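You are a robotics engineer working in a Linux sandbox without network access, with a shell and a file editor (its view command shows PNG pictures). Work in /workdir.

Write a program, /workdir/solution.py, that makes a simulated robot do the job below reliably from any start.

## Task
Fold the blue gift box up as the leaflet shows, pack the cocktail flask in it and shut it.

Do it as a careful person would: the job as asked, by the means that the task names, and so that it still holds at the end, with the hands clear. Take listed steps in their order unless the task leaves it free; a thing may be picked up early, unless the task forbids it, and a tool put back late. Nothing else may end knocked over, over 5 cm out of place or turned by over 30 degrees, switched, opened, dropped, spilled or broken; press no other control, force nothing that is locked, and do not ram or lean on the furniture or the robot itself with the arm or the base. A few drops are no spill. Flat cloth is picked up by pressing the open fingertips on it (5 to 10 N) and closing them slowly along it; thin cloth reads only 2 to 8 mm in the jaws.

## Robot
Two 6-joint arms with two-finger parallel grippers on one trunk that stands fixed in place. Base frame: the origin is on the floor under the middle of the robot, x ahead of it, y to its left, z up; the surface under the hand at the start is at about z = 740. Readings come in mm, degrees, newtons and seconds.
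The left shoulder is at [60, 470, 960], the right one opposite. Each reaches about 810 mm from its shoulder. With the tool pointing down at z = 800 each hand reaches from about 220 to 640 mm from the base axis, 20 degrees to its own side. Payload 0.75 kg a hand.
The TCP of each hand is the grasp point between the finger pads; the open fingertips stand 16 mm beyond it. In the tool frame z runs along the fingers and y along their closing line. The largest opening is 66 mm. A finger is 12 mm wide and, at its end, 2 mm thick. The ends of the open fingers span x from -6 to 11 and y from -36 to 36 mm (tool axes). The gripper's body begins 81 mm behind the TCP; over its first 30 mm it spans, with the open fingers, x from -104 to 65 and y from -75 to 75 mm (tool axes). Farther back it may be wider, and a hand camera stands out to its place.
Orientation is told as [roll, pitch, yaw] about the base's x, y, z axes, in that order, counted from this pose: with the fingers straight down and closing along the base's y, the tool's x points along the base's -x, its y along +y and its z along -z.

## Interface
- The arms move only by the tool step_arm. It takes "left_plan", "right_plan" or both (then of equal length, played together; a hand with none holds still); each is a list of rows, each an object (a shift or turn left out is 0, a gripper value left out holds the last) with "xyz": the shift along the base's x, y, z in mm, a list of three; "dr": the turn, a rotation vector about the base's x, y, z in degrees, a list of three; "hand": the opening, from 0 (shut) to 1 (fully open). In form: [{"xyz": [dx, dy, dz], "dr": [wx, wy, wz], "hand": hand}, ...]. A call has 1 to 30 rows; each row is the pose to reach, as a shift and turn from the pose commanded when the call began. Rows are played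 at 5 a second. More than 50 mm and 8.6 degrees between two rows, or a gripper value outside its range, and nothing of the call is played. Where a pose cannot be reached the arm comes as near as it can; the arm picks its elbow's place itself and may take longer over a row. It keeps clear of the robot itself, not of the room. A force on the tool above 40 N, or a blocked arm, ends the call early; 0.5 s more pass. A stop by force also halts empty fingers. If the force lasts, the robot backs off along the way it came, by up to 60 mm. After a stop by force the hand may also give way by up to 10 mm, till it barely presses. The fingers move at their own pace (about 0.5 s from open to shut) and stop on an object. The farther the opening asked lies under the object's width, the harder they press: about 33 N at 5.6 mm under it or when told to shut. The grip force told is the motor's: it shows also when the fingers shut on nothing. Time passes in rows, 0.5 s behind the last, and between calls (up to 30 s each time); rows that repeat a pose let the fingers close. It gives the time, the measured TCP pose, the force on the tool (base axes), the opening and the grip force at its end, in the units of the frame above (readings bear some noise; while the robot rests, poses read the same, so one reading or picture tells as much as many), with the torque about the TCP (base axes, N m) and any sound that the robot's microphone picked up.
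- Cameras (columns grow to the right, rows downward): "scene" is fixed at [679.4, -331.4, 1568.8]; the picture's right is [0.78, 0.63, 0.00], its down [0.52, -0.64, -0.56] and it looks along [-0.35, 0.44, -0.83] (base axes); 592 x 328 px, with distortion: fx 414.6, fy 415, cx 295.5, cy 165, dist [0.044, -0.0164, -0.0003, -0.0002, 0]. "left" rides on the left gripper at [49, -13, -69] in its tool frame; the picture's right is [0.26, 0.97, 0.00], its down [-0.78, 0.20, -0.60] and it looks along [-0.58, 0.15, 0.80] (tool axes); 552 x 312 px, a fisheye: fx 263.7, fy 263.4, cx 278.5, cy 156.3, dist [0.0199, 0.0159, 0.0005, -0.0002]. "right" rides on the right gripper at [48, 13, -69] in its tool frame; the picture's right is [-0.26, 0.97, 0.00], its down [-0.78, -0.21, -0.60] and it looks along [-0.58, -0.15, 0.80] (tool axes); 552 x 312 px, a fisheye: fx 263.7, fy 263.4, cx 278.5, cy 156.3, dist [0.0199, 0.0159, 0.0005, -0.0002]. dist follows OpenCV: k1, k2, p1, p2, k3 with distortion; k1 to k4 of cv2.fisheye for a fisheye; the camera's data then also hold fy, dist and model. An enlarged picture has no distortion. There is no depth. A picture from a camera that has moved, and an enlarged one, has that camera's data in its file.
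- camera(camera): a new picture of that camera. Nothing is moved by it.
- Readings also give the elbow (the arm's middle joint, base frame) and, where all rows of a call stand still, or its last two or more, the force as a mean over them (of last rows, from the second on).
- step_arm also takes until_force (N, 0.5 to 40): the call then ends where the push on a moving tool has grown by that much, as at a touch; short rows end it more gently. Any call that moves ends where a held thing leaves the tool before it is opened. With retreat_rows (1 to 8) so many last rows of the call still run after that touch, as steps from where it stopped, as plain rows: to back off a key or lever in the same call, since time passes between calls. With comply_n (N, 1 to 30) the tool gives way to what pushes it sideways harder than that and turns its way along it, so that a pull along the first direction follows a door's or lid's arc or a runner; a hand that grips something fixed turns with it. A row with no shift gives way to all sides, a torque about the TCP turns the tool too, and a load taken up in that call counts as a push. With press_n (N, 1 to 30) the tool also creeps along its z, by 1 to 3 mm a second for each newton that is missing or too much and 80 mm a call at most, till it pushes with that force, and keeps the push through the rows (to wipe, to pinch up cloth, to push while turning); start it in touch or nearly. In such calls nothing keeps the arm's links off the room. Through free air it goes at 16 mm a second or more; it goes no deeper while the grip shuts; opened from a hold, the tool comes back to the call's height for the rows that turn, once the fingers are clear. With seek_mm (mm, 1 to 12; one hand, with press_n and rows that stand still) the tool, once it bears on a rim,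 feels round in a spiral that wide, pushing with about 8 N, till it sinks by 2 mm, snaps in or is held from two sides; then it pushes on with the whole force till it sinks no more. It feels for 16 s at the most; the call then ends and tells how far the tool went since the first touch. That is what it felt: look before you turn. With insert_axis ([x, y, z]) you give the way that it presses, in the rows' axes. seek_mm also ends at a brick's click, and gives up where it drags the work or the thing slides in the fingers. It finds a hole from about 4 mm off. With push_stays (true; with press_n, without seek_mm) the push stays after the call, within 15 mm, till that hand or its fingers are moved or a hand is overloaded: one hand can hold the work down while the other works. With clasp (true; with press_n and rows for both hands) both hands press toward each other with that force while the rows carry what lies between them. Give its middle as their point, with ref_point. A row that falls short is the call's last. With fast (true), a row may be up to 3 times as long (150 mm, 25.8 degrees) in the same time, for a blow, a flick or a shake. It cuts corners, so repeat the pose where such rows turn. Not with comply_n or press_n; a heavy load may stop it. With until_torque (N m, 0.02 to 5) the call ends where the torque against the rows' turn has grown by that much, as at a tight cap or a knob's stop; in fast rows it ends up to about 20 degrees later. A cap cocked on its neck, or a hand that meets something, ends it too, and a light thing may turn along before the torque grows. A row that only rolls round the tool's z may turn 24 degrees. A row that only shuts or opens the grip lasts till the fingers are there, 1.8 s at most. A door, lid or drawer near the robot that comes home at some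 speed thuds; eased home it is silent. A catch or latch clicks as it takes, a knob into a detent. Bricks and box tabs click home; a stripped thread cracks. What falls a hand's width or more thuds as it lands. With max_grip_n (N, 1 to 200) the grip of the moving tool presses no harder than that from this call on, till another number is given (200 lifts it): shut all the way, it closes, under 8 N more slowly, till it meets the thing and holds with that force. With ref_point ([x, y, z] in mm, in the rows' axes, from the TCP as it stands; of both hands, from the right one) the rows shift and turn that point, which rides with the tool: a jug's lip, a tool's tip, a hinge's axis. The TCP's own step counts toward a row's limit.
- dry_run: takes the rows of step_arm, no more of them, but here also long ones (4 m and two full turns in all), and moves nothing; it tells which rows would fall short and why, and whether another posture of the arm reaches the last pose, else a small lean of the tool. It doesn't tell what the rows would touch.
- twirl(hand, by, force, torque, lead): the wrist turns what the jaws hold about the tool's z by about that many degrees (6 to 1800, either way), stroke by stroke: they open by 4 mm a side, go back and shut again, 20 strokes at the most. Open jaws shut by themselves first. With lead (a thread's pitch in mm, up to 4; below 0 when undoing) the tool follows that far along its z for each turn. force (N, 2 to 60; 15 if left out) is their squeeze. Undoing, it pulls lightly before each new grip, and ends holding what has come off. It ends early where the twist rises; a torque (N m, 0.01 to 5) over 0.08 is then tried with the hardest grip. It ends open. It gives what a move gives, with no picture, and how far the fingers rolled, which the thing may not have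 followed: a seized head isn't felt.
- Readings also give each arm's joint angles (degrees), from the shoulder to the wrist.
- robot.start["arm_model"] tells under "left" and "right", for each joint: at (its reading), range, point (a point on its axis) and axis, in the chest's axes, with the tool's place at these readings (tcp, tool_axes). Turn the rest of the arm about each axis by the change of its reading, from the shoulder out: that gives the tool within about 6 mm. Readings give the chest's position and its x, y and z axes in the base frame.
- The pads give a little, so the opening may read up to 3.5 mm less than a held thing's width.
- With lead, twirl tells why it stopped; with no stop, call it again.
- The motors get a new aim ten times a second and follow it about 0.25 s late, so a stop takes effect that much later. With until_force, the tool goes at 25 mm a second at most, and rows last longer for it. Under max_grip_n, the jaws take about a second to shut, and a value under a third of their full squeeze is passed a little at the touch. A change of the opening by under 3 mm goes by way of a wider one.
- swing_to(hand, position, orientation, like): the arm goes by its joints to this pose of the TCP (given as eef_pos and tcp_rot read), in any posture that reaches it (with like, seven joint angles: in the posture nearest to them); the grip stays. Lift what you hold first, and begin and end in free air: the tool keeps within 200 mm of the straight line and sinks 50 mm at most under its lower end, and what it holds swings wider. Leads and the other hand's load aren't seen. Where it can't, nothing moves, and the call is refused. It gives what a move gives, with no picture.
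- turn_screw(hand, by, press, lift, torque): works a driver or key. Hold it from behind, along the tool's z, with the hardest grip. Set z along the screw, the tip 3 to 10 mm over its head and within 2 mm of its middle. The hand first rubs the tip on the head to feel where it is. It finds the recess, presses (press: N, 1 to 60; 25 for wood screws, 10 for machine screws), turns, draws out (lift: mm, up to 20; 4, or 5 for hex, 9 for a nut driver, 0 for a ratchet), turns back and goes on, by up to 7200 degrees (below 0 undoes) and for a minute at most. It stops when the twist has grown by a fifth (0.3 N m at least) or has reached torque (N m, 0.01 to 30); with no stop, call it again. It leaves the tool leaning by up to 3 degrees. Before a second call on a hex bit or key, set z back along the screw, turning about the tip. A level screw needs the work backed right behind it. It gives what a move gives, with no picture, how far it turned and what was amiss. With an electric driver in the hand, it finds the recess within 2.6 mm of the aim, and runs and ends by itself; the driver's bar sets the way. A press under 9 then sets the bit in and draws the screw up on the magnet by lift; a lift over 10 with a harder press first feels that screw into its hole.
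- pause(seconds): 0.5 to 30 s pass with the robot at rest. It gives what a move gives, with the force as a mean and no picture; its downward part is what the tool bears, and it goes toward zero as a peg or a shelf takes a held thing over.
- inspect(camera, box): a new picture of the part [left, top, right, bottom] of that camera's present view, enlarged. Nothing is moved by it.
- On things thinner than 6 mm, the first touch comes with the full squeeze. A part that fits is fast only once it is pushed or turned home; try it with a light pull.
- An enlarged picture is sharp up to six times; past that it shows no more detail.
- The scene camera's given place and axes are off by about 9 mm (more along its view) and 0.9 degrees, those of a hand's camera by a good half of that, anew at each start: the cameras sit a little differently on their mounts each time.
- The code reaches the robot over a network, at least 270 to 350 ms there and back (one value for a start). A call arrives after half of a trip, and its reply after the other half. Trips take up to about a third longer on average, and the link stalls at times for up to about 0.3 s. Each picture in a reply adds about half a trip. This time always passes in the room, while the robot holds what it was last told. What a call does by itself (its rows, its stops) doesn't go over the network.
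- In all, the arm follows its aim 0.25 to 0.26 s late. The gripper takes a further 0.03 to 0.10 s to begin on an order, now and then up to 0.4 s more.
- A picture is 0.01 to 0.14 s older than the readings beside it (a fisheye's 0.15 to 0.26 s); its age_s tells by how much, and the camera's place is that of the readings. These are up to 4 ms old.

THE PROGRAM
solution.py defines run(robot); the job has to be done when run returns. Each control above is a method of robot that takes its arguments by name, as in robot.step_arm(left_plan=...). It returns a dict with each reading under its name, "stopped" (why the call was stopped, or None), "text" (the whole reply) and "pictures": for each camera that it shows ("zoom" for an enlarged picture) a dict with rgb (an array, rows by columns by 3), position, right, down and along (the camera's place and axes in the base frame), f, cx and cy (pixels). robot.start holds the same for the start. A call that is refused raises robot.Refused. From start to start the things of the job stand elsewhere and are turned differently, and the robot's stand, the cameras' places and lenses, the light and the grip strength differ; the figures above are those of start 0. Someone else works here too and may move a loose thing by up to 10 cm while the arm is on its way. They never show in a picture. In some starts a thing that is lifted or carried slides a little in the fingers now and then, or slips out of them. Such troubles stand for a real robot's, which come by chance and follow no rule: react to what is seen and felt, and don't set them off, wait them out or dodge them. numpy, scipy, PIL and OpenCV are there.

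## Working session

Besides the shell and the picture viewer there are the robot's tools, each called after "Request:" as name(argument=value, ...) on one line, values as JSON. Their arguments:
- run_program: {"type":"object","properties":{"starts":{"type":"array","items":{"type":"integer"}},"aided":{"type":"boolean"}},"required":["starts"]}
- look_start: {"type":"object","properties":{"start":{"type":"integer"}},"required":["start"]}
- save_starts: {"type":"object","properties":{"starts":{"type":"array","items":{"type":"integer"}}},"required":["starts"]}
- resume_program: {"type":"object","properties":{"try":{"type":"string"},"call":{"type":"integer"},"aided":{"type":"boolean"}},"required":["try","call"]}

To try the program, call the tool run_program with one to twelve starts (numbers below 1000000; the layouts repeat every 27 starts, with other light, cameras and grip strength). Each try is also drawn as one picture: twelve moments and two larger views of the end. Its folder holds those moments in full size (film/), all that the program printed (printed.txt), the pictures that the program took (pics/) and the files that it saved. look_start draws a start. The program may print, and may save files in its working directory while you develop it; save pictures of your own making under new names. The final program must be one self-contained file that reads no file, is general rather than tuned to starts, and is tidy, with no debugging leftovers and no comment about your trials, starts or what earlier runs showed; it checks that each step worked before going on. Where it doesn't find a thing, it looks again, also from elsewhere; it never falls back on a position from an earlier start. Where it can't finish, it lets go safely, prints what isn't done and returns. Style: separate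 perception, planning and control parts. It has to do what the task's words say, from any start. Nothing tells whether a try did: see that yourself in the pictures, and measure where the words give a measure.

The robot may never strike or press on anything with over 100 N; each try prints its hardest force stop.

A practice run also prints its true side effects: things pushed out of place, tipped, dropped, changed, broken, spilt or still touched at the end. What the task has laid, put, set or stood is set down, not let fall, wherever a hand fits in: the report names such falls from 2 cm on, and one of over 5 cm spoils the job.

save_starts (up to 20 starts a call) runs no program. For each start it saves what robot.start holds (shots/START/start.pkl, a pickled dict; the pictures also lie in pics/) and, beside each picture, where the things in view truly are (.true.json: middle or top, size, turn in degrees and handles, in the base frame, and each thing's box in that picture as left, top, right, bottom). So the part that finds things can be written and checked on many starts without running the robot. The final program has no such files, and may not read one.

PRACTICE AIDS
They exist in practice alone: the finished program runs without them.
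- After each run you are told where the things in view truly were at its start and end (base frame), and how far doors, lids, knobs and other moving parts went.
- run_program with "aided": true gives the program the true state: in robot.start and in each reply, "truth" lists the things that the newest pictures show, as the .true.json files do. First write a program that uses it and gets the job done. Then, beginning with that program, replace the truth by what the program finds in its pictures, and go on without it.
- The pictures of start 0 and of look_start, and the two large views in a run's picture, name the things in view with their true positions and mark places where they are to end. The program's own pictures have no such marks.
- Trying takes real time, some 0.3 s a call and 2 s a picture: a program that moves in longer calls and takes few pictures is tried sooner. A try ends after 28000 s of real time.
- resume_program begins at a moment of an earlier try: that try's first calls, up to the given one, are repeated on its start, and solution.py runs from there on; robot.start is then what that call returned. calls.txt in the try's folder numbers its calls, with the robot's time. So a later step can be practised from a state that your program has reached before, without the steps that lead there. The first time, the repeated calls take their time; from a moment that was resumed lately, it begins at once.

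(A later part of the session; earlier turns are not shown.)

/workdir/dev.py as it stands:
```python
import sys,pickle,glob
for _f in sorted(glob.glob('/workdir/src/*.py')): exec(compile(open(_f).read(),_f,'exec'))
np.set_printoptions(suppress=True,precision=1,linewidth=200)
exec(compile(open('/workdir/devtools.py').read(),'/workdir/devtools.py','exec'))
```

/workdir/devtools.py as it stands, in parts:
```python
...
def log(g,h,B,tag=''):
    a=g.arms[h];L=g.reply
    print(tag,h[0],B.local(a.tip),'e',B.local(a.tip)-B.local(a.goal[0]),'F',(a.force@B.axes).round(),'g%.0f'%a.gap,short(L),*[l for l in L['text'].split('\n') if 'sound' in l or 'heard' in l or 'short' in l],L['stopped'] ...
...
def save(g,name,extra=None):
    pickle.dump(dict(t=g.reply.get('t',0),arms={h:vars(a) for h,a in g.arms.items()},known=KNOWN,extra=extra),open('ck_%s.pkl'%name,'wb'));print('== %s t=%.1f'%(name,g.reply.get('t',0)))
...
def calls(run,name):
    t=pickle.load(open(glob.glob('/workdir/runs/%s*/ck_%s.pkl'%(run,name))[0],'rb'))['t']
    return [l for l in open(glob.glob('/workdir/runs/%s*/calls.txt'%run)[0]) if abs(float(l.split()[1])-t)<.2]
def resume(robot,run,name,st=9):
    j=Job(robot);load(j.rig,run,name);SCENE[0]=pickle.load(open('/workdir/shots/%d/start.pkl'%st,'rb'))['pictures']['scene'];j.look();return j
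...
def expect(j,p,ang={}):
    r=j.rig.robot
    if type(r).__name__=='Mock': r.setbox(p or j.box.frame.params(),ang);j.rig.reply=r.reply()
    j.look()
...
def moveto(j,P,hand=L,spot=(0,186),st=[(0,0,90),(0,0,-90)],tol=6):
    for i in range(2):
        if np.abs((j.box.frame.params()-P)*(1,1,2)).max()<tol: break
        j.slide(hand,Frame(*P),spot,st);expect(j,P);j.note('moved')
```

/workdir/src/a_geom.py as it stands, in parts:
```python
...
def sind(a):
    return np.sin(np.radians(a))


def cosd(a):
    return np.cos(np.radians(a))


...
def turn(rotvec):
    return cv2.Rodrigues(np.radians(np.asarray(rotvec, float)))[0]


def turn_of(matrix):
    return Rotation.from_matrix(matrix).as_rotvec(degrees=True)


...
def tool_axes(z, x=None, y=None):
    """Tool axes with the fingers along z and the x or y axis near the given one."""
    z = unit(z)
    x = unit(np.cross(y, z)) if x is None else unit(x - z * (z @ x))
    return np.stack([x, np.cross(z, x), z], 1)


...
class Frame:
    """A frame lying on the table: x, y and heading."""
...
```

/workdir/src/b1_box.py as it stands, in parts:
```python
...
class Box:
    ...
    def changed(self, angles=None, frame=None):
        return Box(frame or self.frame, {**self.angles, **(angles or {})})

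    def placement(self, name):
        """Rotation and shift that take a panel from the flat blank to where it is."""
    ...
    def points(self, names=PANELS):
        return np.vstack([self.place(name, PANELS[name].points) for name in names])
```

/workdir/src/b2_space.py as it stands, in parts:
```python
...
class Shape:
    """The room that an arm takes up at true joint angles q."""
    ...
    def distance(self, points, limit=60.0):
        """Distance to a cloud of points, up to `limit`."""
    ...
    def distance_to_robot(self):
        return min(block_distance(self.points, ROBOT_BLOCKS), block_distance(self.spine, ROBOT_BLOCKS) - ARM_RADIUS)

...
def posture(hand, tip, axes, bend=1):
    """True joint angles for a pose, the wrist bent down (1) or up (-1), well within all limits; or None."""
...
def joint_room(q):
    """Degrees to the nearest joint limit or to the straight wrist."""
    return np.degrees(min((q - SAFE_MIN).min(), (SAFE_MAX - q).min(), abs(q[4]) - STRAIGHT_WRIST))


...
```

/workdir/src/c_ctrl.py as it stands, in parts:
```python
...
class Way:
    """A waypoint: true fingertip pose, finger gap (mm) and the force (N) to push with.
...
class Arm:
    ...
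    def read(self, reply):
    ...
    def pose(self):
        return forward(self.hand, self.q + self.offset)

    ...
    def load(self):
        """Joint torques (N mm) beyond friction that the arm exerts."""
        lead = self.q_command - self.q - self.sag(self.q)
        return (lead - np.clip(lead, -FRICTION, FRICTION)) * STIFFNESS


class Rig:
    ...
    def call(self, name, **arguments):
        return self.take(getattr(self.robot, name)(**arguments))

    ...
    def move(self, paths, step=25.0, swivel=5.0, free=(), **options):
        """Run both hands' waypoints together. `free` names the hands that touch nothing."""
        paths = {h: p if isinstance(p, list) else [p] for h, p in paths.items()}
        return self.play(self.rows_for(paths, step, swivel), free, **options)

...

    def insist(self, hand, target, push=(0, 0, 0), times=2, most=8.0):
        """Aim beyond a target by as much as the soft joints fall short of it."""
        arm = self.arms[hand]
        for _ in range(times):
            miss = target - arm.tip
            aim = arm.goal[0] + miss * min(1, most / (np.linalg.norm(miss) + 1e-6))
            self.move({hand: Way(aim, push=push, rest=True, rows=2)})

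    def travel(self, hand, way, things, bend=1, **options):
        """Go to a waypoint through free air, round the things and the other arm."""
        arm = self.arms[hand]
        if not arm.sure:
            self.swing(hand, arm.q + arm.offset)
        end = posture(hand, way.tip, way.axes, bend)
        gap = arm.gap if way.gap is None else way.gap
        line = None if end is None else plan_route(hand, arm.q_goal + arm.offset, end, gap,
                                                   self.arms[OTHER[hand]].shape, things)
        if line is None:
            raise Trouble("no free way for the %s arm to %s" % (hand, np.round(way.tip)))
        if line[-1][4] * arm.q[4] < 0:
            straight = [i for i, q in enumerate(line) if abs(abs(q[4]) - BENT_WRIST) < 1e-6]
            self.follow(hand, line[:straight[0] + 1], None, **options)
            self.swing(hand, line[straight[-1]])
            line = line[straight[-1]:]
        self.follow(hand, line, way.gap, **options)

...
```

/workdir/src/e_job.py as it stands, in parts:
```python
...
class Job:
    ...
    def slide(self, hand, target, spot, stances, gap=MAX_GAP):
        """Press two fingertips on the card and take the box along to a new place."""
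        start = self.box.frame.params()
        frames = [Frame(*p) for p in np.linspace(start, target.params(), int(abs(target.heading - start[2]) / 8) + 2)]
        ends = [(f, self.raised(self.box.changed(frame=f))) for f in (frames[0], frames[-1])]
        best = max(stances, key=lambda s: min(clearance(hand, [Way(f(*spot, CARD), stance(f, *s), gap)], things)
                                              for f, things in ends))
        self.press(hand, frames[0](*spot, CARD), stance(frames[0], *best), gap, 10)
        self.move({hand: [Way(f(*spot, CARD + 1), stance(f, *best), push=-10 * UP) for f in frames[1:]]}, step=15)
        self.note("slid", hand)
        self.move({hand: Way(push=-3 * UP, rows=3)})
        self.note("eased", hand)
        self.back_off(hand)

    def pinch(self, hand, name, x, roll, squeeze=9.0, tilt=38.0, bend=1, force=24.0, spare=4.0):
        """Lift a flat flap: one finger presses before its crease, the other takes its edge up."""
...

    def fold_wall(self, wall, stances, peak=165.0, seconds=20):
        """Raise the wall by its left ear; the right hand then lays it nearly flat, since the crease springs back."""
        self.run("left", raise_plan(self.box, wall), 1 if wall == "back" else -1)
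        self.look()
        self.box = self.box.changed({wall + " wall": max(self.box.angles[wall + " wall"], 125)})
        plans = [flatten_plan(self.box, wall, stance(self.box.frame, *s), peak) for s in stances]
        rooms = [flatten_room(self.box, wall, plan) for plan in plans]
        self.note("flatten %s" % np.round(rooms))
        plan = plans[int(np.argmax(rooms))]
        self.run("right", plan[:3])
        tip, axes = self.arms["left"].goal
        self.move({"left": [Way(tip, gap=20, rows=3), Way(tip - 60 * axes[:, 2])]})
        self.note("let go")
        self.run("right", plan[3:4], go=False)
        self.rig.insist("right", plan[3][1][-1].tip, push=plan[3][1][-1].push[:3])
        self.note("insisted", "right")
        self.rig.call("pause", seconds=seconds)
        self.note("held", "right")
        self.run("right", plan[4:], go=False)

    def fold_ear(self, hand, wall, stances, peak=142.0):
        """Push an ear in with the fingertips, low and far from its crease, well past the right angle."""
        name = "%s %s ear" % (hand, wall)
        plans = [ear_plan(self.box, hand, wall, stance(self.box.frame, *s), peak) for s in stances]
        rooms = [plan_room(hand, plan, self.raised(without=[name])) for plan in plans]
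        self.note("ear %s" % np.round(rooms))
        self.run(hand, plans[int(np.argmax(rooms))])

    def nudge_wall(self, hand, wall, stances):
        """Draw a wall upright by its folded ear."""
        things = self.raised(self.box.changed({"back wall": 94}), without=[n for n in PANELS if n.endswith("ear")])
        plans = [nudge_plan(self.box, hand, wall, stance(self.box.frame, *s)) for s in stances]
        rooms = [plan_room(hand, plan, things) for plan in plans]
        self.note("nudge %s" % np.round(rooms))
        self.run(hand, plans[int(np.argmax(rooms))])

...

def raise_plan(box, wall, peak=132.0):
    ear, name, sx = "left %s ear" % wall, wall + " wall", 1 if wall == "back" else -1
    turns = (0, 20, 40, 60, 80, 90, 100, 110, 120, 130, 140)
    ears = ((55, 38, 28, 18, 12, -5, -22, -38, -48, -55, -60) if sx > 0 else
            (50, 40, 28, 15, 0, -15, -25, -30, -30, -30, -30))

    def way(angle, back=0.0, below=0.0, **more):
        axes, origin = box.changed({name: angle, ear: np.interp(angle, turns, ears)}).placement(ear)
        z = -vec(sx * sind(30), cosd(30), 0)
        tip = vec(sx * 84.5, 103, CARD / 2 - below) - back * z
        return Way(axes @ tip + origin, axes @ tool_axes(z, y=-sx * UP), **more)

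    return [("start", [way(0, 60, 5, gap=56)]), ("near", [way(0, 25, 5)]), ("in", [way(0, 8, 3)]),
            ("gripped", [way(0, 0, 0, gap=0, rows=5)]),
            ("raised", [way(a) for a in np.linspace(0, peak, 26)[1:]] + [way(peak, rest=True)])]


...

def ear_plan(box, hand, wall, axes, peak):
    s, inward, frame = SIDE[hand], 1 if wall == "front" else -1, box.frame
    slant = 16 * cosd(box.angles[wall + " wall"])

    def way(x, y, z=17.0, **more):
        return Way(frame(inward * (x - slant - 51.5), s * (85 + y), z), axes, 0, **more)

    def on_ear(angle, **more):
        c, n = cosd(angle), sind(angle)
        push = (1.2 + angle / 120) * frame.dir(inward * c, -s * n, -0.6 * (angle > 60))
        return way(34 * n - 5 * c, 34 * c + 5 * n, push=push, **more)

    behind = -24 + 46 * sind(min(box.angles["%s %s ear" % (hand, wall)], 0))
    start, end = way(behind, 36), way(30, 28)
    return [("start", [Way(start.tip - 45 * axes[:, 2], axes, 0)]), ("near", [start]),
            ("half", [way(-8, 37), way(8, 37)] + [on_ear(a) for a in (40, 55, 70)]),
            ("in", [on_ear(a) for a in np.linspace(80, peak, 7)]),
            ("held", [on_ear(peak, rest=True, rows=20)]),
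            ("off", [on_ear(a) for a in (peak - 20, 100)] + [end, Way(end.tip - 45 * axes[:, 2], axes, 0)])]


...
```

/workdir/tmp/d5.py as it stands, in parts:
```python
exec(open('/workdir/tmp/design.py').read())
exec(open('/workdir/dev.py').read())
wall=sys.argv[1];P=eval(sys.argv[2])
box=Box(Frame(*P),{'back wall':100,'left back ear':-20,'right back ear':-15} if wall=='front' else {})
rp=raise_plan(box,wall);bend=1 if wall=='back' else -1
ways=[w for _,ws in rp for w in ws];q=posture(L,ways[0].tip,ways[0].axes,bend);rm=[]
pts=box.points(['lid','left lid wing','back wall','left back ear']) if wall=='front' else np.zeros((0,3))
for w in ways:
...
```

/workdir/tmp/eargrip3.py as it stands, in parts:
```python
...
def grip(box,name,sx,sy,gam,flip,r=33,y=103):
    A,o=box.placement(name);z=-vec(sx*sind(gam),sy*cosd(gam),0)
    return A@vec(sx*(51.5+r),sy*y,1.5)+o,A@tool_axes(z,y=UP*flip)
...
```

View /workdir/runs/050_start9/film.png

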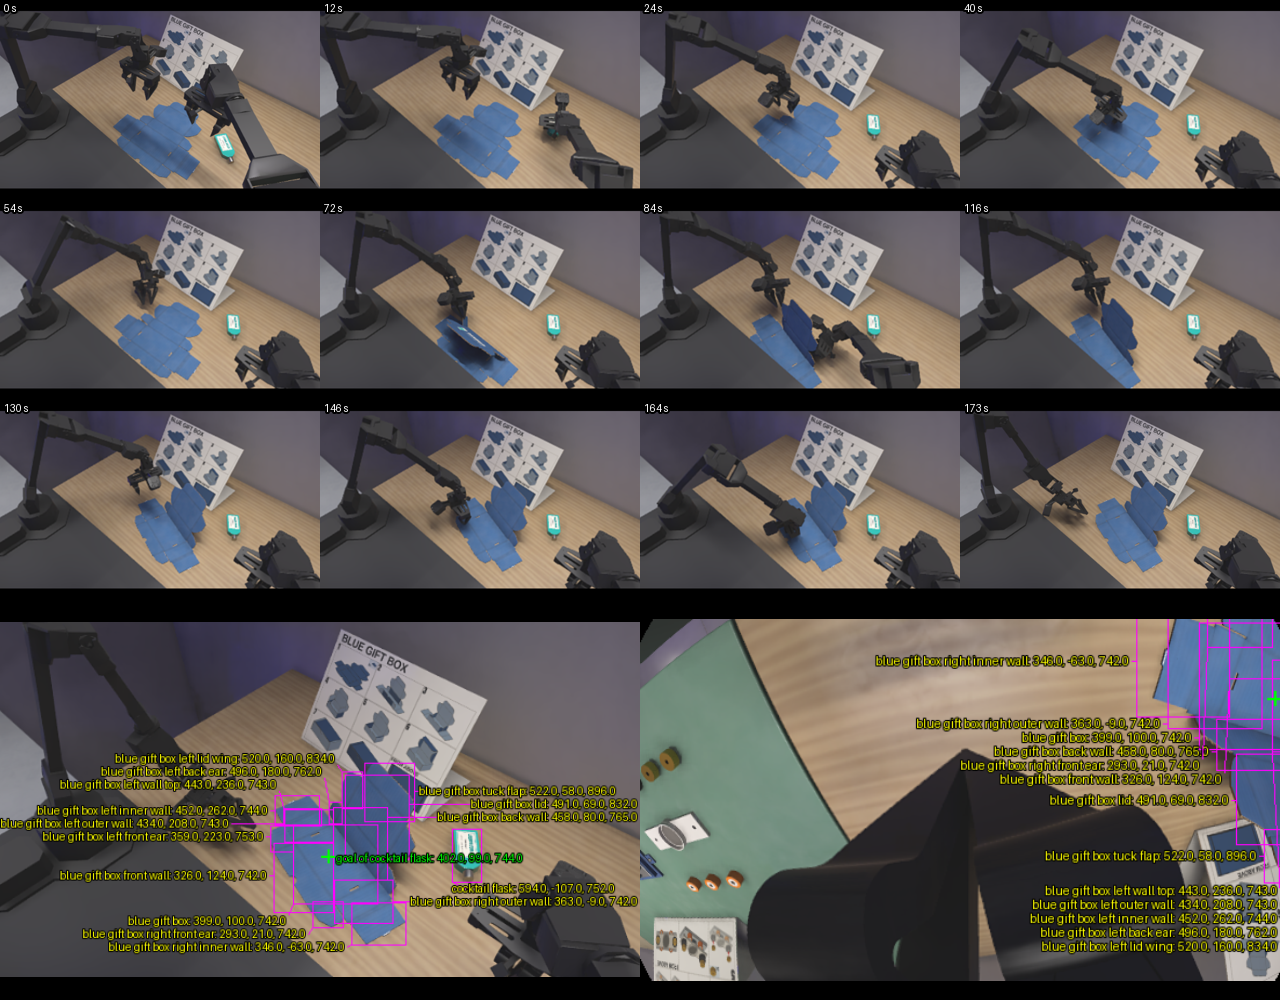

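```bash
cd /workdir
cat > tmp/dp.py <<'E'
exec(open('/workdir/dev.py').read())
wall=sys.argv[1];sx=1 if wall=='back' else -1;ear='left %s ear'%wall
TH=np.arange(0,166,11);WS=np.arange(-75,61,5)
def room(box,th,w,gam,bend,pts):
    axes,o=box.changed({wall+' wall':th,ear:w}).placement(ear);z=-vec(sx*sind(gam),cosd(gam),0)
    A=axes@tool_axes(z,y=-sx*UP);tip=axes@vec(sx*84.5,110,1.5)+o
    q=posture(L,tip,A,bend)
    if q is None: return -99,None
    s=Shape(L,q,0);body=s.points[(s.points-s.tip)@s.axes[:,2]<-30]
    return min(joint_room(q),body[:,2].min()-745,s.distance_to_robot()-5,s.distance(pts)-5,25),q
for P in eval(sys.argv[2]):
  for gam in eval(sys.argv[3]):
    box=Box(Frame(*P),{'back wall':100,'left back ear':-25} if sx<0 else {});pts=box.points(['lid','left lid wing','left back ear']) if sx<0 else np.zeros((0,3))
    G=[[room(box,t,w,gam,sx,pts) for w in WS] for t in TH];V=np.array([[g[0] for g in r] for r in G])
    S=np.where(WS>=50,V[0],-99)*1.;back=[]
    for i in range(1,len(TH)):
        T=np.full((len(WS),len(WS)),-99.)
        for a in range(len(WS)):
            for b in range(max(0,a-4),min(len(WS),a+2)):
                qa,qb=G[i-1][a][1],G[i][b][1]
                if qa is not None and qb is not None and np.abs(qa-qb).max()<.9: T[a,b]=min(S[a],V[i,b])+.002*(V[i,b]-.3*abs(WS[b])-.2*abs(WS[a]-WS[b]))
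        back.append(T.argmax(0));S=T.max(0)
    k=[S.argmax()]
    for b in back[::-1]:k.append(b[k[-1]])
    k=k[::-1];print(wall,P,gam,'%.0f'%S.max(),WS[k],V[np.arange(len(TH)),k].round().astype(int))
E
(python tmp/dp.py back "[(315,100,0),(360,100,0),(400,90,0),(360,100,15),(360,100,-15),(315,140,0)]" "(15,30,45)" > tmp/b.txt & python tmp/dp.py front "[(415,100,-15),(415,100,0),(440,100,-15),(415,130,-15),(415,70,-15),(440,70,0)]" "(15,30,45)" > tmp/f.txt; wait); cat tmp/b.txt tmp/f.txt
```

```text
back (315, 100, 0) 15 -14 [ 50  35  30  25  20  10  10  10  -5 -25 -45 -65 -75 -75 -75 -75] [ 24  10   3  -2  -5 -12 -13 -13 -14  -8   5   8   9   8   8  11]
back (315, 100, 0) 30 -1 [ 60  45  35  35  25  15  10   5 -15 -35 -55 -70 -75 -75 -75 -75] [20 24 24 25 21 17 12 11 12 14 12 12 13 15 16 -1]
back (315, 100, 0) 45 -99 [ 60  45  45  30  20  15   0   0   0 -20 -40 -60 -75 -75 -75 -75] [  6  15  23  25  25  25  25  25  25  18  14  16  24  14  -4 -10]
back (360, 100, 0) 15 -13 [ 50  35  30  25  20  10  10  10   5 -15 -35 -55 -75 -75 -75 -75] [ 22  10   3  -2  -5 -12 -13 -13 -13 -11   5   7  10   8   8   9]
back (360, 100, 0) 30 5 [ 60  45  40  35  30  25  25  10 -10 -30 -50 -70 -75 -75 -75 -75] [13 19 24 25 25 25 25 14 13 18 15 14 13 14 18  5]
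back (360, 100, 0) 45 -99 [-75  35  35  35  25  15   5   0   0 -20 -40 -60 -75 -75 -75 -75] [-99   1  14  21  24  25  25  25  25  24  18  17  21  18   5   3]
back (400, 90, 0) 15 -13 [ 50  35  30  25  20  15  15  15  10 -10 -30 -50 -70 -75 -75 -75] [ 16  10   3  -2  -5  -6  -8 -10 -13 -13   2  10  12  10   9  10]
back (400, 90, 0) 30 5 [ 55  45  45  40  30  25  25  20   0 -20 -40 -55 -70 -75 -75 -75] [ 4 12 20 24 25 25 25 19 13 18 17 13 13 15 17 10]
back (400, 90, 0) 45 -99 [-75 -75  35  35  35  25  15   0   0  -5 -25 -45 -65 -75 -75 -75] [-99 -99   6  15  23  25  25  24  25  25  18  15  19  23   8   2]
back (360, 100, 15) 15 -15 [ 50  35  30  25  20  10  10   5 -15 -35 -55 -75 -75 -75 -75 -75] [ 25  10   3  -2  -5 -12 -13 -15 -14  -4  10  16  15  16  19  17]
back (360, 100, 15) 30 6 [ 60  45  35  35  25  15  10   5 -15 -35 -55 -75 -75 -75 -75 -75] [21 25 24 25 21 17 12 11 12 12 15 20 22 25 15  6]
back (360, 100, 15) 45 -1 [ 60  50  40  30  20   5   0   0 -10 -30 -50 -60 -75 -75 -75 -75] [ 6 20 25 25 25 23 25 25 25 22 23 25 25 15  9 -1]
back (360, 100, -15) 15 -99 [ 50  35  30  25  20  10  10  10   5 -15 -35 -55 -75 -30 -35 -40] [ 12  10   3  -2  -5 -12 -13 -13 -13 -11   4   5   5   1  13  24]
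back (360, 100, -15) 30 -99 [-75  45  45  45  35  30  25   5 -15 -35 -55 -75 -15 -25 -35 -40] [-99   7  16  23  24  25  25  11  12   8   7   8   2  13  25  23]
back (360, 100, -15) 45 -99 [-75 -75  45  45  45  25   5 -15 -35 -55 -75  10 -10 -25 -30 -40] [-99 -99   4  15  23  21  16  11   8   8  11   4  13  25  22  18]
back (315, 140, 0) 15 -14 [ 50  35  30  25  20  10  10  10  -5 -25 -45 -65 -75 -75 -75 -75] [ 20  10   3  -2  -5 -12 -13 -13 -14  -8   2   4   4   3   2   3]
back (315, 140, 0) 30 -99 [ 50  40  30  20  10  -5 -15 -35 -55 -75   0 -10 -20 -30 -40 -35] [ 19  19  12   1  -5  -9 -10  -7  10  12   1  11  17  25  10  -5]
back (315, 140, 0) 45 -99 [ 60  45  45  30  20   5   0   0   0 -20 -40 -60 -75 -75 -75 -75] [  6  17  25  25  25  23  24  25  24  15   9  10  18  12 -99 -10]
front (415, 100, -15) 15 -13 [ 50  35  30  25  20  15  15  15  10 -10 -30 -45 -40 -40 -40 -40] [ 24  10   3  -2  -5  -6  -8 -10 -13 -13   2  25  25  25  25  23]
front (415, 100, -15) 30 12 [ 50  45  35  35  30  25  25  15  10 -10 -25 -25 -25 -30 -35 -35] [15 23 24 25 25 25 25 16 14 14 25 25 24 24 21 12]
front (415, 100, -15) 45 -9 [ 60  40  35  30  20  10   0   0   0   0  -5 -10 -15 -20 -35 -35] [ 3 10 20 25 25 25 25 25 25 25 25 22 18 14  5 -9]
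front (415, 100, 0) 15 -13 [ 50  50  40  40  35  35  15  15  10 -10 -30 -40 -40 -40 -40 -40] [ -9  13  25  25  21  15  -8 -10 -13 -13   2  20  25  25  25  24]
front (415, 100, 0) 30 -6 [ 50  30  30  35  30  25  25  20   0 -20 -25 -25 -25 -30 -35 -35] [ 0 -6 -1 20 25 25 25 19 13 18 25 25 24 25 25 12]
front (415, 100, 0) 45 -43 [ 50  35  15  15  20  15   0   0   0   0   0   0 -15 -20 -25 -30] [-43 -21 -15  -7   9  25  24  25  25  25  25  22  19  17  10  -5]
front (440, 100, -15) 15 -13 [ 50  35  30  25  20  15  15  15  10 -10 -30 -45 -40 -40 -40 -40] [ 20  10   3  -2  -5  -6  -8 -10 -13 -13   2  25  25  25  25  21]
front (440, 100, -15) 30 11 [ 55  45  35  35  30  20  15  15  10 -10 -25 -25 -30 -35 -35 -35] [18 25 24 25 25 24 17 16 14 14 25 25 25 24 18 11]
front (440, 100, -15) 45 -16 [ 60  50  35  30  20   5   0   0   0   0 -10 -20 -35 -55 -55 -55] [  6  20  22  25  25  23  24  25  25  25  25  24  17   8   0 -16]
front (415, 130, -15) 15 -13 [ 50  35  30  25  20  15  15  15  10 -10 -30 -45 -40 -40 -40 -40] [ 20  10   3  -2  -5  -6  -8 -10 -13 -13   2  25  25  25  25  23]
front (415, 130, -15) 30 12 [ 50  45  35  35  30  25  25  20  10 -10 -25 -25 -25 -30 -35 -35] [14 25 24 25 25 25 25 19 14 14 25 25 25 25 22 12]
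front (415, 130, -15) 45 -9 [ 60  40  35  30  20  15   0   0   0   0   0 -10 -15 -25 -35 -35] [ 3 10 20 25 25 25 25 25 25 25 24 22 19 15  5 -9]
front (415, 70, -15) 15 -13 [ 50  35  30  25  20  15  15  15  10 -10 -30 -45 -40 -40 -40 -40] [ 22  10   3  -2  -5  -6  -8 -10 -13 -13   2  25  25  25  25  23]
front (415, 70, -15) 30 12 [ 50  45  35  35  30  25  25  15  10 -10 -25 -25 -25 -35 -35 -35] [15 23 24 25 25 25 25 16 14 14 25 25 24 25 20 12]
front (415, 70, -15) 45 -9 [ 60  40  35  30  20  10   0   0   0   0  -5 -15 -15 -25 -35 -35] [ 3 10 20 23 25 25 25 25 25 25 24 23 17 15  5 -9]
front (440, 70, 0) 15 -13 [ 50  35  30  25  20  15  15  15  10 -10 -30 -45 -40 -40 -40 -40] [ 15  10   3  -2  -5  -6  -8 -10 -13 -13   2  25  25  25  25  24]
front (440, 70, 0) 30 9 [ 50  50  35  35  30  25  25  20   0 -20 -25 -25 -25 -30 -35 -35] [11  8 19 24 25 25 25 19 13 18 25 25 24 24 25 12]
front (440, 70, 0) 45 -18 [ 60  45  25  25  20   5   0   0   0   0   0  -5 -15 -20 -25 -30] [-18   5   3  11  22  23  25  24  25  25  25  22  19  17  10  -5]
```

```bash
cd /workdir && python - <<'E'
s=open('/workdir/src/e_job.py').read()
a=s.index('    def fold_wall'); b=s.index('    def fold_ear')
s=s[:a]+'''    def fold_wall(self, wall, peak=163.0, seconds=20):
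        """Take the wall by its left ear and lay it nearly flat on the base, since the crease springs back."""
        self.run("left", grip_ear_plan(self.box, wall), 1 if wall == "back" else -1)
        reach = np.clip((self.arms["left"].tip[2] - TABLE_Z - CARD / 2) / sind(50), EAR_GRIP, 34)
        frame = self.box.frame
        slid = Frame(*frame(0, (EAR_GRIP - reach) * cosd(55), 0)[:2], frame.heading)
        plan = raise_plan(self.box.changed(frame=slid), wall, reach, peak)
        self.run("left", plan[:-2], go=False)
        self.rig.call("pause", seconds=seconds)
        self.note("held %.0f" % reach, "left")
        self.run("left", plan[-2:], go=False)

'''+s[b:]
a=s.index('def raise_plan'); b=s.index('def ear_plan')
s=s[:a]+'''EAR_GRIP = 18.0
WALL_TURNS = (0, 20, 40, 60, 80, 90, 100, 110, 120, 130, 140, 170)
EAR_TURNS = {"back": (55, 39, 29, 17, 4, -10, -28, -45, -58, -66, -72, -74),
             "front": (50, 40, 30, 22, 10, 0, -12, -25, -26, -28, -32, -36)}


def ear_grip(box, wall, angle, reach=EAR_GRIP, back=0.0, below=0.0, **more):
    """The left hand's pose on the left ear of a wall that is folded by this angle."""
    ear, sx = "left %s ear" % wall, 1 if wall == "back" else -1
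    axes, origin = box.changed({wall + " wall": angle, ear: np.interp(angle, WALL_TURNS, EAR_TURNS[wall])}).placement(ear)
    z = -vec(sx * sind(30), cosd(30), 0)
    tip = vec(sx * 84.5, 85 + reach, CARD / 2 - below) - back * z
    return Way(axes @ tip + origin, axes @ tool_axes(z, y=-sx * UP), **more)


def grip_ear_plan(box, wall):
    return [("start", [ear_grip(box, wall, 0, back=45, below=5, gap=56)]),
            ("near", [ear_grip(box, wall, 0, back=25, below=5)]), ("in", [ear_grip(box, wall, 0, back=8, below=3)]),
            ("gripped", [ear_grip(box, wall, 0, gap=0, rows=5)])]


def raise_plan(box, wall, reach, peak):
    def way(angle, **more):
        return ear_grip(box, wall, angle, reach, push=-np.interp(angle, (100, 125, 145), (3, 6, 11)) * UP, **more)

    return [("raised", [way(a) for a in np.linspace(0, 130, 24)[1:]]),
            ("flat", [way(a) for a in np.linspace(130, peak, 8)[1:]] + [way(peak, rest=True)]),
            ("eased", [way(a) for a in np.linspace(peak, 100, 14)[1:]] + [ear_grip(box, wall, 100, reach)]),
            ("off", [ear_grip(box, wall, 100, reach, gap=30, rows=2), ear_grip(box, wall, 100, reach, 55)])]


'''+s[b:]
s=s.replace('''        self.note("slid", hand)
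        self.move({hand: Way(push=-3 * UP, rows=3)})
''','''        self.note("slid", hand)
        self.rig.insist(hand, *self.arms[hand].goal, push=-8 * UP, most=14)
        self.note("insisted", hand)
        self.move({hand: Way(*self.arms[hand].pose, push=-3 * UP, rest=True, rows=3)})
''')
open('/workdir/src/e_job.py','w').write(s)
s=open('/workdir/src/c_ctrl.py').read()
a=s.index('    def insist');b=s.index('    def travel')
s=s[:a]+'''    def insist(self, hand, tip, axes, push=(0, 0, 0), times=2, most=8.0):
        """Aim beyond a pose by as much as the soft joints fall short of it."""
        arm = self.arms[hand]
        for _ in range(times):
            miss, twist = tip - arm.tip, turn_of(axes @ arm.pose[1].T)
            aim = arm.goal[0] + miss * min(1, most / (np.linalg.norm(miss) + 1e-6))
            self.move({hand: Way(aim, turn(twist) @ arm.goal[1], push=push, rows=2)})

'''+s[b:]
open('/workdir/src/c_ctrl.py','w').write(s)
E
cat > solution.py <<'E'
exec(open('/workdir/dev.py').read())
def run(robot):
    j=resume(robot,'050','p1');g=j.rig;expect(j,(315,94,3),{'left back ear':25})
    j.fold_wall('back');expect(j,None,{'back wall':95,'left back ear':-30});save(g,'back')
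    moveto(j,(422,100,-15));save(g,'p2')
    j.pinch(L,'left front ear',-72,-1,tilt=45);expect(j,None,{'left front ear':25});save(g,'pinch')
    j.fold_wall('front');expect(j,None,{'front wall':95});save(g,'front')
E
python mock.py 9 2>&1 | cut -c1-160 | grep  "^flatten\|MOCK\|Trouble\|Error\|=="; python -c "
exec(open('dev.py').read());print(calls('050','p1'))"
```

```text
== back t=53.1
== p2 t=75.0
== pinch t=95.2
== front t=146.8
MOCK done: 45 calls 147 s
['20 47.9 s step_arm\n']
```

Request:
resume_program(try="runs/050_start9", call=20, aided=true)

```text
start 9: the program ran to its end; ended at 208 s after 49 calls; force stops 0; side effects: none; picture: runs/051_start9/film.png
truly, at the start (base frame, mm): blue gift box middle [314.0, 98.0, 741.0], turned -86.0 degrees; cocktail flask middle [482.0, -138.0, 752.0], turned -127.0 degrees; blue gift box inside top [318.0, 98.0, 743.0], turned -86.0 degrees; blue gift box right inner wall middle [324.0, -73.0, 741.0], turned to 0.0 degrees (shut 90.0, open 0.0); blue gift box right wall top middle [322.0, -45.0, 741.0], turned to -0.0 degrees (shut 90.0, open 0.0); blue gift box right outer wall middle [321.0, -16.0, 741.0], turned to -0.0 degrees (shut 90.0, open 0.0); blue gift box left outer wall middle [307.0, 212.0, 741.0], turned to -0.0 degrees (shut 90.0, open 0.0); blue gift box right back ear middle [396.0, -5.0, 741.0], turned to 0.0 degrees (shut 90.0, open 0.0); blue gift box back wall middle [391.0, 102.0, 741.0], turned to -0.0 degrees (shut 90.0, open 0.0); blue gift box left back ear middle [382.0, 209.0, 741.0], turned to 0.0 degrees (shut 90.0, open 0.0); blue gift box left wall top middle [305.0, 240.0, 741.0], turned to -0.0 degrees (shut 90.0, open 0.0); blue gift box front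 wall middle [237.0, 93.0, 741.0], turned to 0.0 degrees (shut 90.0, open 0.0); blue gift box left front ear middle [231.0, 200.0, 741.0], turned to -0.0 degrees (shut 90.0, open 0.0); blue gift box right front ear middle [245.0, -14.0, 741.0], turned to -0.0 degrees (shut 90.0, open 0.0); blue gift box left inner wall middle [303.0, 268.0, 741.0], turned to 0.0 degrees (shut 90.0, open 0.0); blue gift box lid middle [466.0, 107.0, 741.0], turned to -0.0 degrees (shut 90.0, open 0.0)
truly, at the end (base frame, mm): blue gift box middle [443.0, 58.0, 742.0], turned -111.0 degrees; cocktail flask middle [594.0, -107.0, 752.0], turned -146.0 degrees; blue gift box inside top [447.0, 56.0, 743.0], turned -111.0 degrees; blue gift box left front ear middle [411.0, 185.0, 744.0], turned to 6.5 degrees (shut 90.0, open 0.0); blue gift box left inner wall middle [505.0, 217.0, 742.0], turned to -0.0 degrees (shut 90.0, open 0.0); blue gift box left wall top middle [495.0, 191.0, 742.0], turned to -0.0 degrees (shut 90.0, open 0.0); blue gift box left outer wall middle [484.0, 164.0, 742.0], turned to 0.3 degrees (shut 90.0, open 0.0); blue gift box left back ear middle [542.0, 133.0, 763.0], turned to -20.5 degrees (shut 90.0, open 0.0); blue gift box front wall middle [372.0, 85.0, 742.0], turned to -0.4 degrees (shut 90.0, open 0.0); blue gift box left lid wing middle [551.0, 118.0, 840.0], turned to 0.6 degrees (shut 90.0, open 0.0); blue gift box back wall middle [498.0, 37.0, 766.0], turned to 74.3 degrees (shut 90.0, open 0.0); blue gift box lid middle [517.0, 29.0, 839.0], turned to -0.1 degrees (shut 90.0, open 0.0); blue gift box tuck flap middle [536.0, 22.0, 908.0], turned to -0.0 degrees (shut 90.0, open 0.0); blue gift box right inner wall middle [382.0, -102.0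, 742.0], turned to -0.1 degrees (shut 90.0, open 0.0); blue gift box right front ear middle [334.0, -15.0, 742.0], turned to 0.1 degrees (shut 90.0, open 0.0); leaflet middle [727.0, 219.0, 873.0], turned -95.0 degrees
truly, parts that move: blue gift box right inner wall turns from 90 (shut) to 0 (open) degrees: 0 at the start, -0.1 to 0 on the way, -0.1 at the end; blue gift box right wall top turns from 90 (shut) to 0 (open) degrees: -0 at the start, -0 to -0 on the way, 0 at the end; blue gift box right outer wall turns from 90 (shut) to 0 (open) degrees: -0 at the start, -4.4 to 0.6 on the way, -0 at the end; blue gift box left outer wall turns from 90 (shut) to 0 (open) degrees: -0 at the start, -0.2 to 4.5 on the way, 0.3 at the end; blue gift box right back ear turns from 90 (shut) to 0 (open) degrees: 0 at the start, -10.3 to 0.2 on the way, -1 at the end; blue gift box back wall turns from 90 (shut) to 0 (open) degrees: -0 at the start, -0 to 141.1 on the way, 74.3 at the end; blue gift box left back ear turns from 90 (shut) to 0 (open) degrees: 0 at the start, -69.8 to 54.6 on the way, -20.5 at the end; blue gift box left wall top turns from 90 (shut) to 0 (open) degrees: -0 at the start, -0.1 to 2.1 on the way, -0 at the end
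low=0 box 294 90 742 h-2 t0 
held 28 [46.1 95.8 41.6] e[5.6 0.6 4.4] 1.4 F[ 3.  1. 11.] g2.0 lbe=-68 rbe=-10 box 289 92 742 h-5 t0 
eased [ 55.1 109.3  34.6] e[-2.2 -1.8 -1.7] 2.2 F[ 0. -0.  3.] g2.0 bw=96 lbe=-6 lfe=3 low=4 lwt=2 row=-4 box 271 115 756 h-22 t8 
off [ 61.  158.2  67.9] e[ 1.4 -1.1  0.6] 1.9 F[-1. -1. -7.] g30.0 bw=83 lbe=-20 low=0 row=0 box 270 117 741 h-21 t0 
== back t=102.3
slid [  1.7 182.    3.1] e[ -2.4 -12.   -0.9] 1.6 F[-12.  -3.  19.] g64.4 bw=71 lbe=-19 box 391 103 742 h-23 t0 
insisted [  1.5 183.8   3.6] e[-0.2 -2.9 -1.3] 0.6 F[10. -1.  2.] g65.5 bw=73 lbe=-21 box 401 117 742 h-23 t0 
eased [  2.  183.8   3.9] e[0.2 0.  0.3] 0.2 F[-8.  1.  3.] g66.1 
moved  
slid [ -2.8 188.    3.3] e[-0.1  8.6 -0.7] 0.8 F[-7.  4. 15.] g65.8 box 424 106 742 h-16 t0 
insisted [ -3.2 186.5   3.2] e[-1.5  3.6 -1.9] 0.3 F[10. -0.  2.] g65.5 bw=74 box 424 93 742 h-14 t0 
eased [ -2.9 186.3   3.4] e[ 0.1 -0.2  0.1] 0.3 F[-2.  1.  3.] g66.1 
moved  box 424 93 741 h-14 t0 
== p2 t=129.1
down -13.7 [-72.3 104.5   1.6] e[-0.5  1.9  0.3] 0.2 F[-0.  1. 23.] g66.1 box 424 93 742 h-14 t0 
shut -13.0 8 [-72.4 101.6   1.5] e[-0.7 -0.3  0.1] 0.1 F[ 5. -3. 22.] g59.4 
tilt 3 -13.0 [-72.6 101.4   3.9] e[-0.9  0.1 -0.6] 0.3 F[-4.  3. 28.] g59.1 lfe=7 
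tilt 10 -12.9 [-72.3 101.1   7.6] e[-0.6  0.3 -0.4] 0.9 F[-3.  4. 27.] g58.8 lfe=15 
tilt 18 -12.6 [-72.1 100.2  11.3] e[-0.5  0.5 -0.7] 1.9 F[-5.  6. 27.] g58.0 lfe=24 
tilt 28 -12.7 [-71.6  97.5  15.9] e[ 0.1  0.2 -0.6] 2.5 F[-6.  7. 29.] g56.6 lfe=36 
tilt 40 -12.6 [-71.4  93.6  20.6] e[ 0.3  0.2 -0.5] 2.8 F[-6.  8. 32.] g54.0 lfe=51 
tilt 45 -12.3 [-71.2  92.   22.4] e[0.4 1.1 0.5] 3.0 F[-7.  8. 31.] g52.6 lfe=56 
let go  lfe=25 box 424 91 741 h-14 t0 
== pinch t=156.8
near [-101.5  109.9   28.5] e[-4.6 -4.4 -0.1] 1.7 F[-3.  1.  4.] g56.0 
in [-91.2 105.6  19.7] e[-2.7  2.3  1.1] 0.5 F[-17.  11.  22.] g54.6 
gripped [-88.9 104.   20.4] e[ 2.6 -2.3  5.1] 1.3 F[-7.  4. 13.] g2.2 bw=73 lbe=-20 lfe=44 box 418 74 742 h-18 t0 
raised [-105.2  121.5   26.6] e[0. 0. 0.] 0.0 F[ 6.  1. -6.] g0.0 bw=74 lfe=6 box 443 58 742 h-21 t0 stopped in row 25 (left hand): the held thing left the tool; the commanded pose is now the measured one
flat [-71.5 127.5  20.2] e[-4.7  6.4 -4.5] 4.0 F[-0. -0.  2.] g0.0 
held 25 [-71.8 127.7  19.6] e[-5.   6.6 -5.1] 4.0 F[-0. -0.  1.] g0.0 
eased [-92.1 120.1  42.7] e[ 1.7 -1.5  7.8] 1.4 F[-4. -1.  3.] g0.0 
off [-102.   166.8   71.9] e[ 2.8 -0.3  8.2] 1.3 F[ 6.  1. -7.] g30.0 
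== front t=207.9
```

```bash
cd /workdir && cut -c1-200 runs/051_start9/printed.txt | head -8; python - <<'E'
exec(open('dev.py').read())
Lg=pickle.load(open('runs/051_start9/log.pkl','rb'))
for l in Lg:
    if l['h']=='left' and (l['t']<102 or 156<l['t']<182): print(l['t'],np.degrees(l['q']).round(),np.degrees(l['qc']-l['q']),l['F'],l['T'])
E
```

```text
near [ 98.1 110.3  29.1] e[ 1.1 -1.5 -2. ] 1.1 F[ 1. -1.  3.] g55.7 lbe=25 box 315 94 742 h3 t0 
in [ 89.  102.4  19.6] e[ 0.5  0.6 -0.6] 0.4 F[ 3. -0.  4.] g55.7 
gripped [ 88.5 103.5  23.2] e[3.6 1.2 7. ] 1.6 F[ 1.  4. 16.] g3.1 lbe=46 box 315 87 742 h3 t0 
raised [57.8 95.1 44.4] e[0.9 1.  1. ] 2.0 F[ 6. -5.  3.] g2.0 bw=122 lbe=-66 lfe=2 low=2 box 307 90 745 h2 t2 
flat [46.4 94.9 42.1] e[6.3 0.7 4.9] 1.6 F[ 3. -0. 13.] g2.0 bw=141 lbe=-70 rbe=-8 low=0 box 294 90 742 h-2 t0 
held 28 [46.1 95.8 41.6] e[5.6 0.6 4.4] 1.4 F[ 3.  1. 11.] g2.0 lbe=-68 rbe=-10 box 289 92 742 h-5 t0 
eased [ 55.1 109.3  34.6] e[-2.2 -1.8 -1.7] 2.2 F[ 0. -0.  3.] g2.0 bw=96 lbe=-6 lfe=3 low=4 lwt=2 row=-4 box 271 115 756 h-22 t8 
off [ 61.  158.2  67.9] e[ 1.4 -1.1  0.6] 1.9 F[-1. -1. -7.] g30.0 bw=83 lbe=-20 low=0 row=0 box 270 117 741 h-21 t0 
54.3 [-17.  43.  89. -38.  74.   8.] [-0.2  1.  -1.5  0.7  0.1 -0. ] [-3.1  1.4  3.6] [ 0.   0.2 -0.2]
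55.6 [-19.  45.  90. -38.  73.   9.] [-0.3  0.8 -1.   0.6  0.4 -0.1] [ 0.7 -0.9  2.9] [ 0.   0.1 -0.2]
57.1 [-21.  46.  90. -39.  72.   9.] [-0.5  0.8 -0.9  0.6  0.1 -0. ] [2.6 0.1 4.3] [ 0.1  0.2 -0.2]
58.9 [-21.  46.  90. -40.  72.  10.] [-1.1  1.4 -0.8  1.2 -0.9 -1.8] [ 0.8  4.2 16.2] [-0.4  0.2 -0.2]
70.7 [-31.  31. 104. -28.  56. 150.] [-0.2 -0.7  1.4 -0.2 -2.8  1.5] [ 6.2 -4.3  2.7] [-0.1  0.4  0.1]
73.7 [-47.  19. 124.   8.  20. 118.] [-1.   1.2  1.6  2.1 -3.1 -1.4] [ 3.3 -0.2 13. ] [0.1 0.3 0.3]
99.9 [-17.  39. 111. -62.  64. 153.] [ 0.4  0.2  0.8 -1.8 -1.3  1.6] [ 0.  -0.2  2.6] [ 0.5 -0.2 -0.1]
156.8 [-50.  32.  92.  23.  72. 135.] [ 0.3 -2.2  1.8 -0.2 -2.8 -0. ] [ 6.8 -8.2 -2.8] [0.2 0.  0. ]
159.4 [-32.  16. 129.  45.  26. 113.] [ 0.3 -0.4  1.2  4.1 -2.7 -4.4] [ 4.3 -3.1 -5.7] [ 0.1  0.  -0. ]
163.5 [-24.  22. 147.  55. -41. 103.] [-0.2  0.1 -0.8 -0.3 -0.2 -0.5] [-0.7 -0.4  4.2] [ 0.2  0.1 -0.1]
164.8 [-27.  26. 143.  50. -40. 106.] [-0.1  0.  -0.9  0.1 -0.1 -0.1] [-3.   1.4  4.4] [-0.2 -0.1 -0.1]
166.1 [-28.  28. 141.  46. -40. 109.] [-0.7  0.3 -1.5  0.5  0.7 -0.8] [-14.5  14.5  22.2] [0.4 0.1 0.1]
167.9 [-29.  29. 139.  46. -39. 108.] [-0.4  0.4 -0.6 -0.4  0.8  0.5] [-5.7  5.7 12.7] [-0.5 -0.  -0.1]
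179.8 [ -19.   51.   81.  140.  -78. -139.] [ 0.4  0.1  0.7 -1.   1.1  0.5] [-0.4  0.   1.7] [-0.   0.1 -0.1]
```

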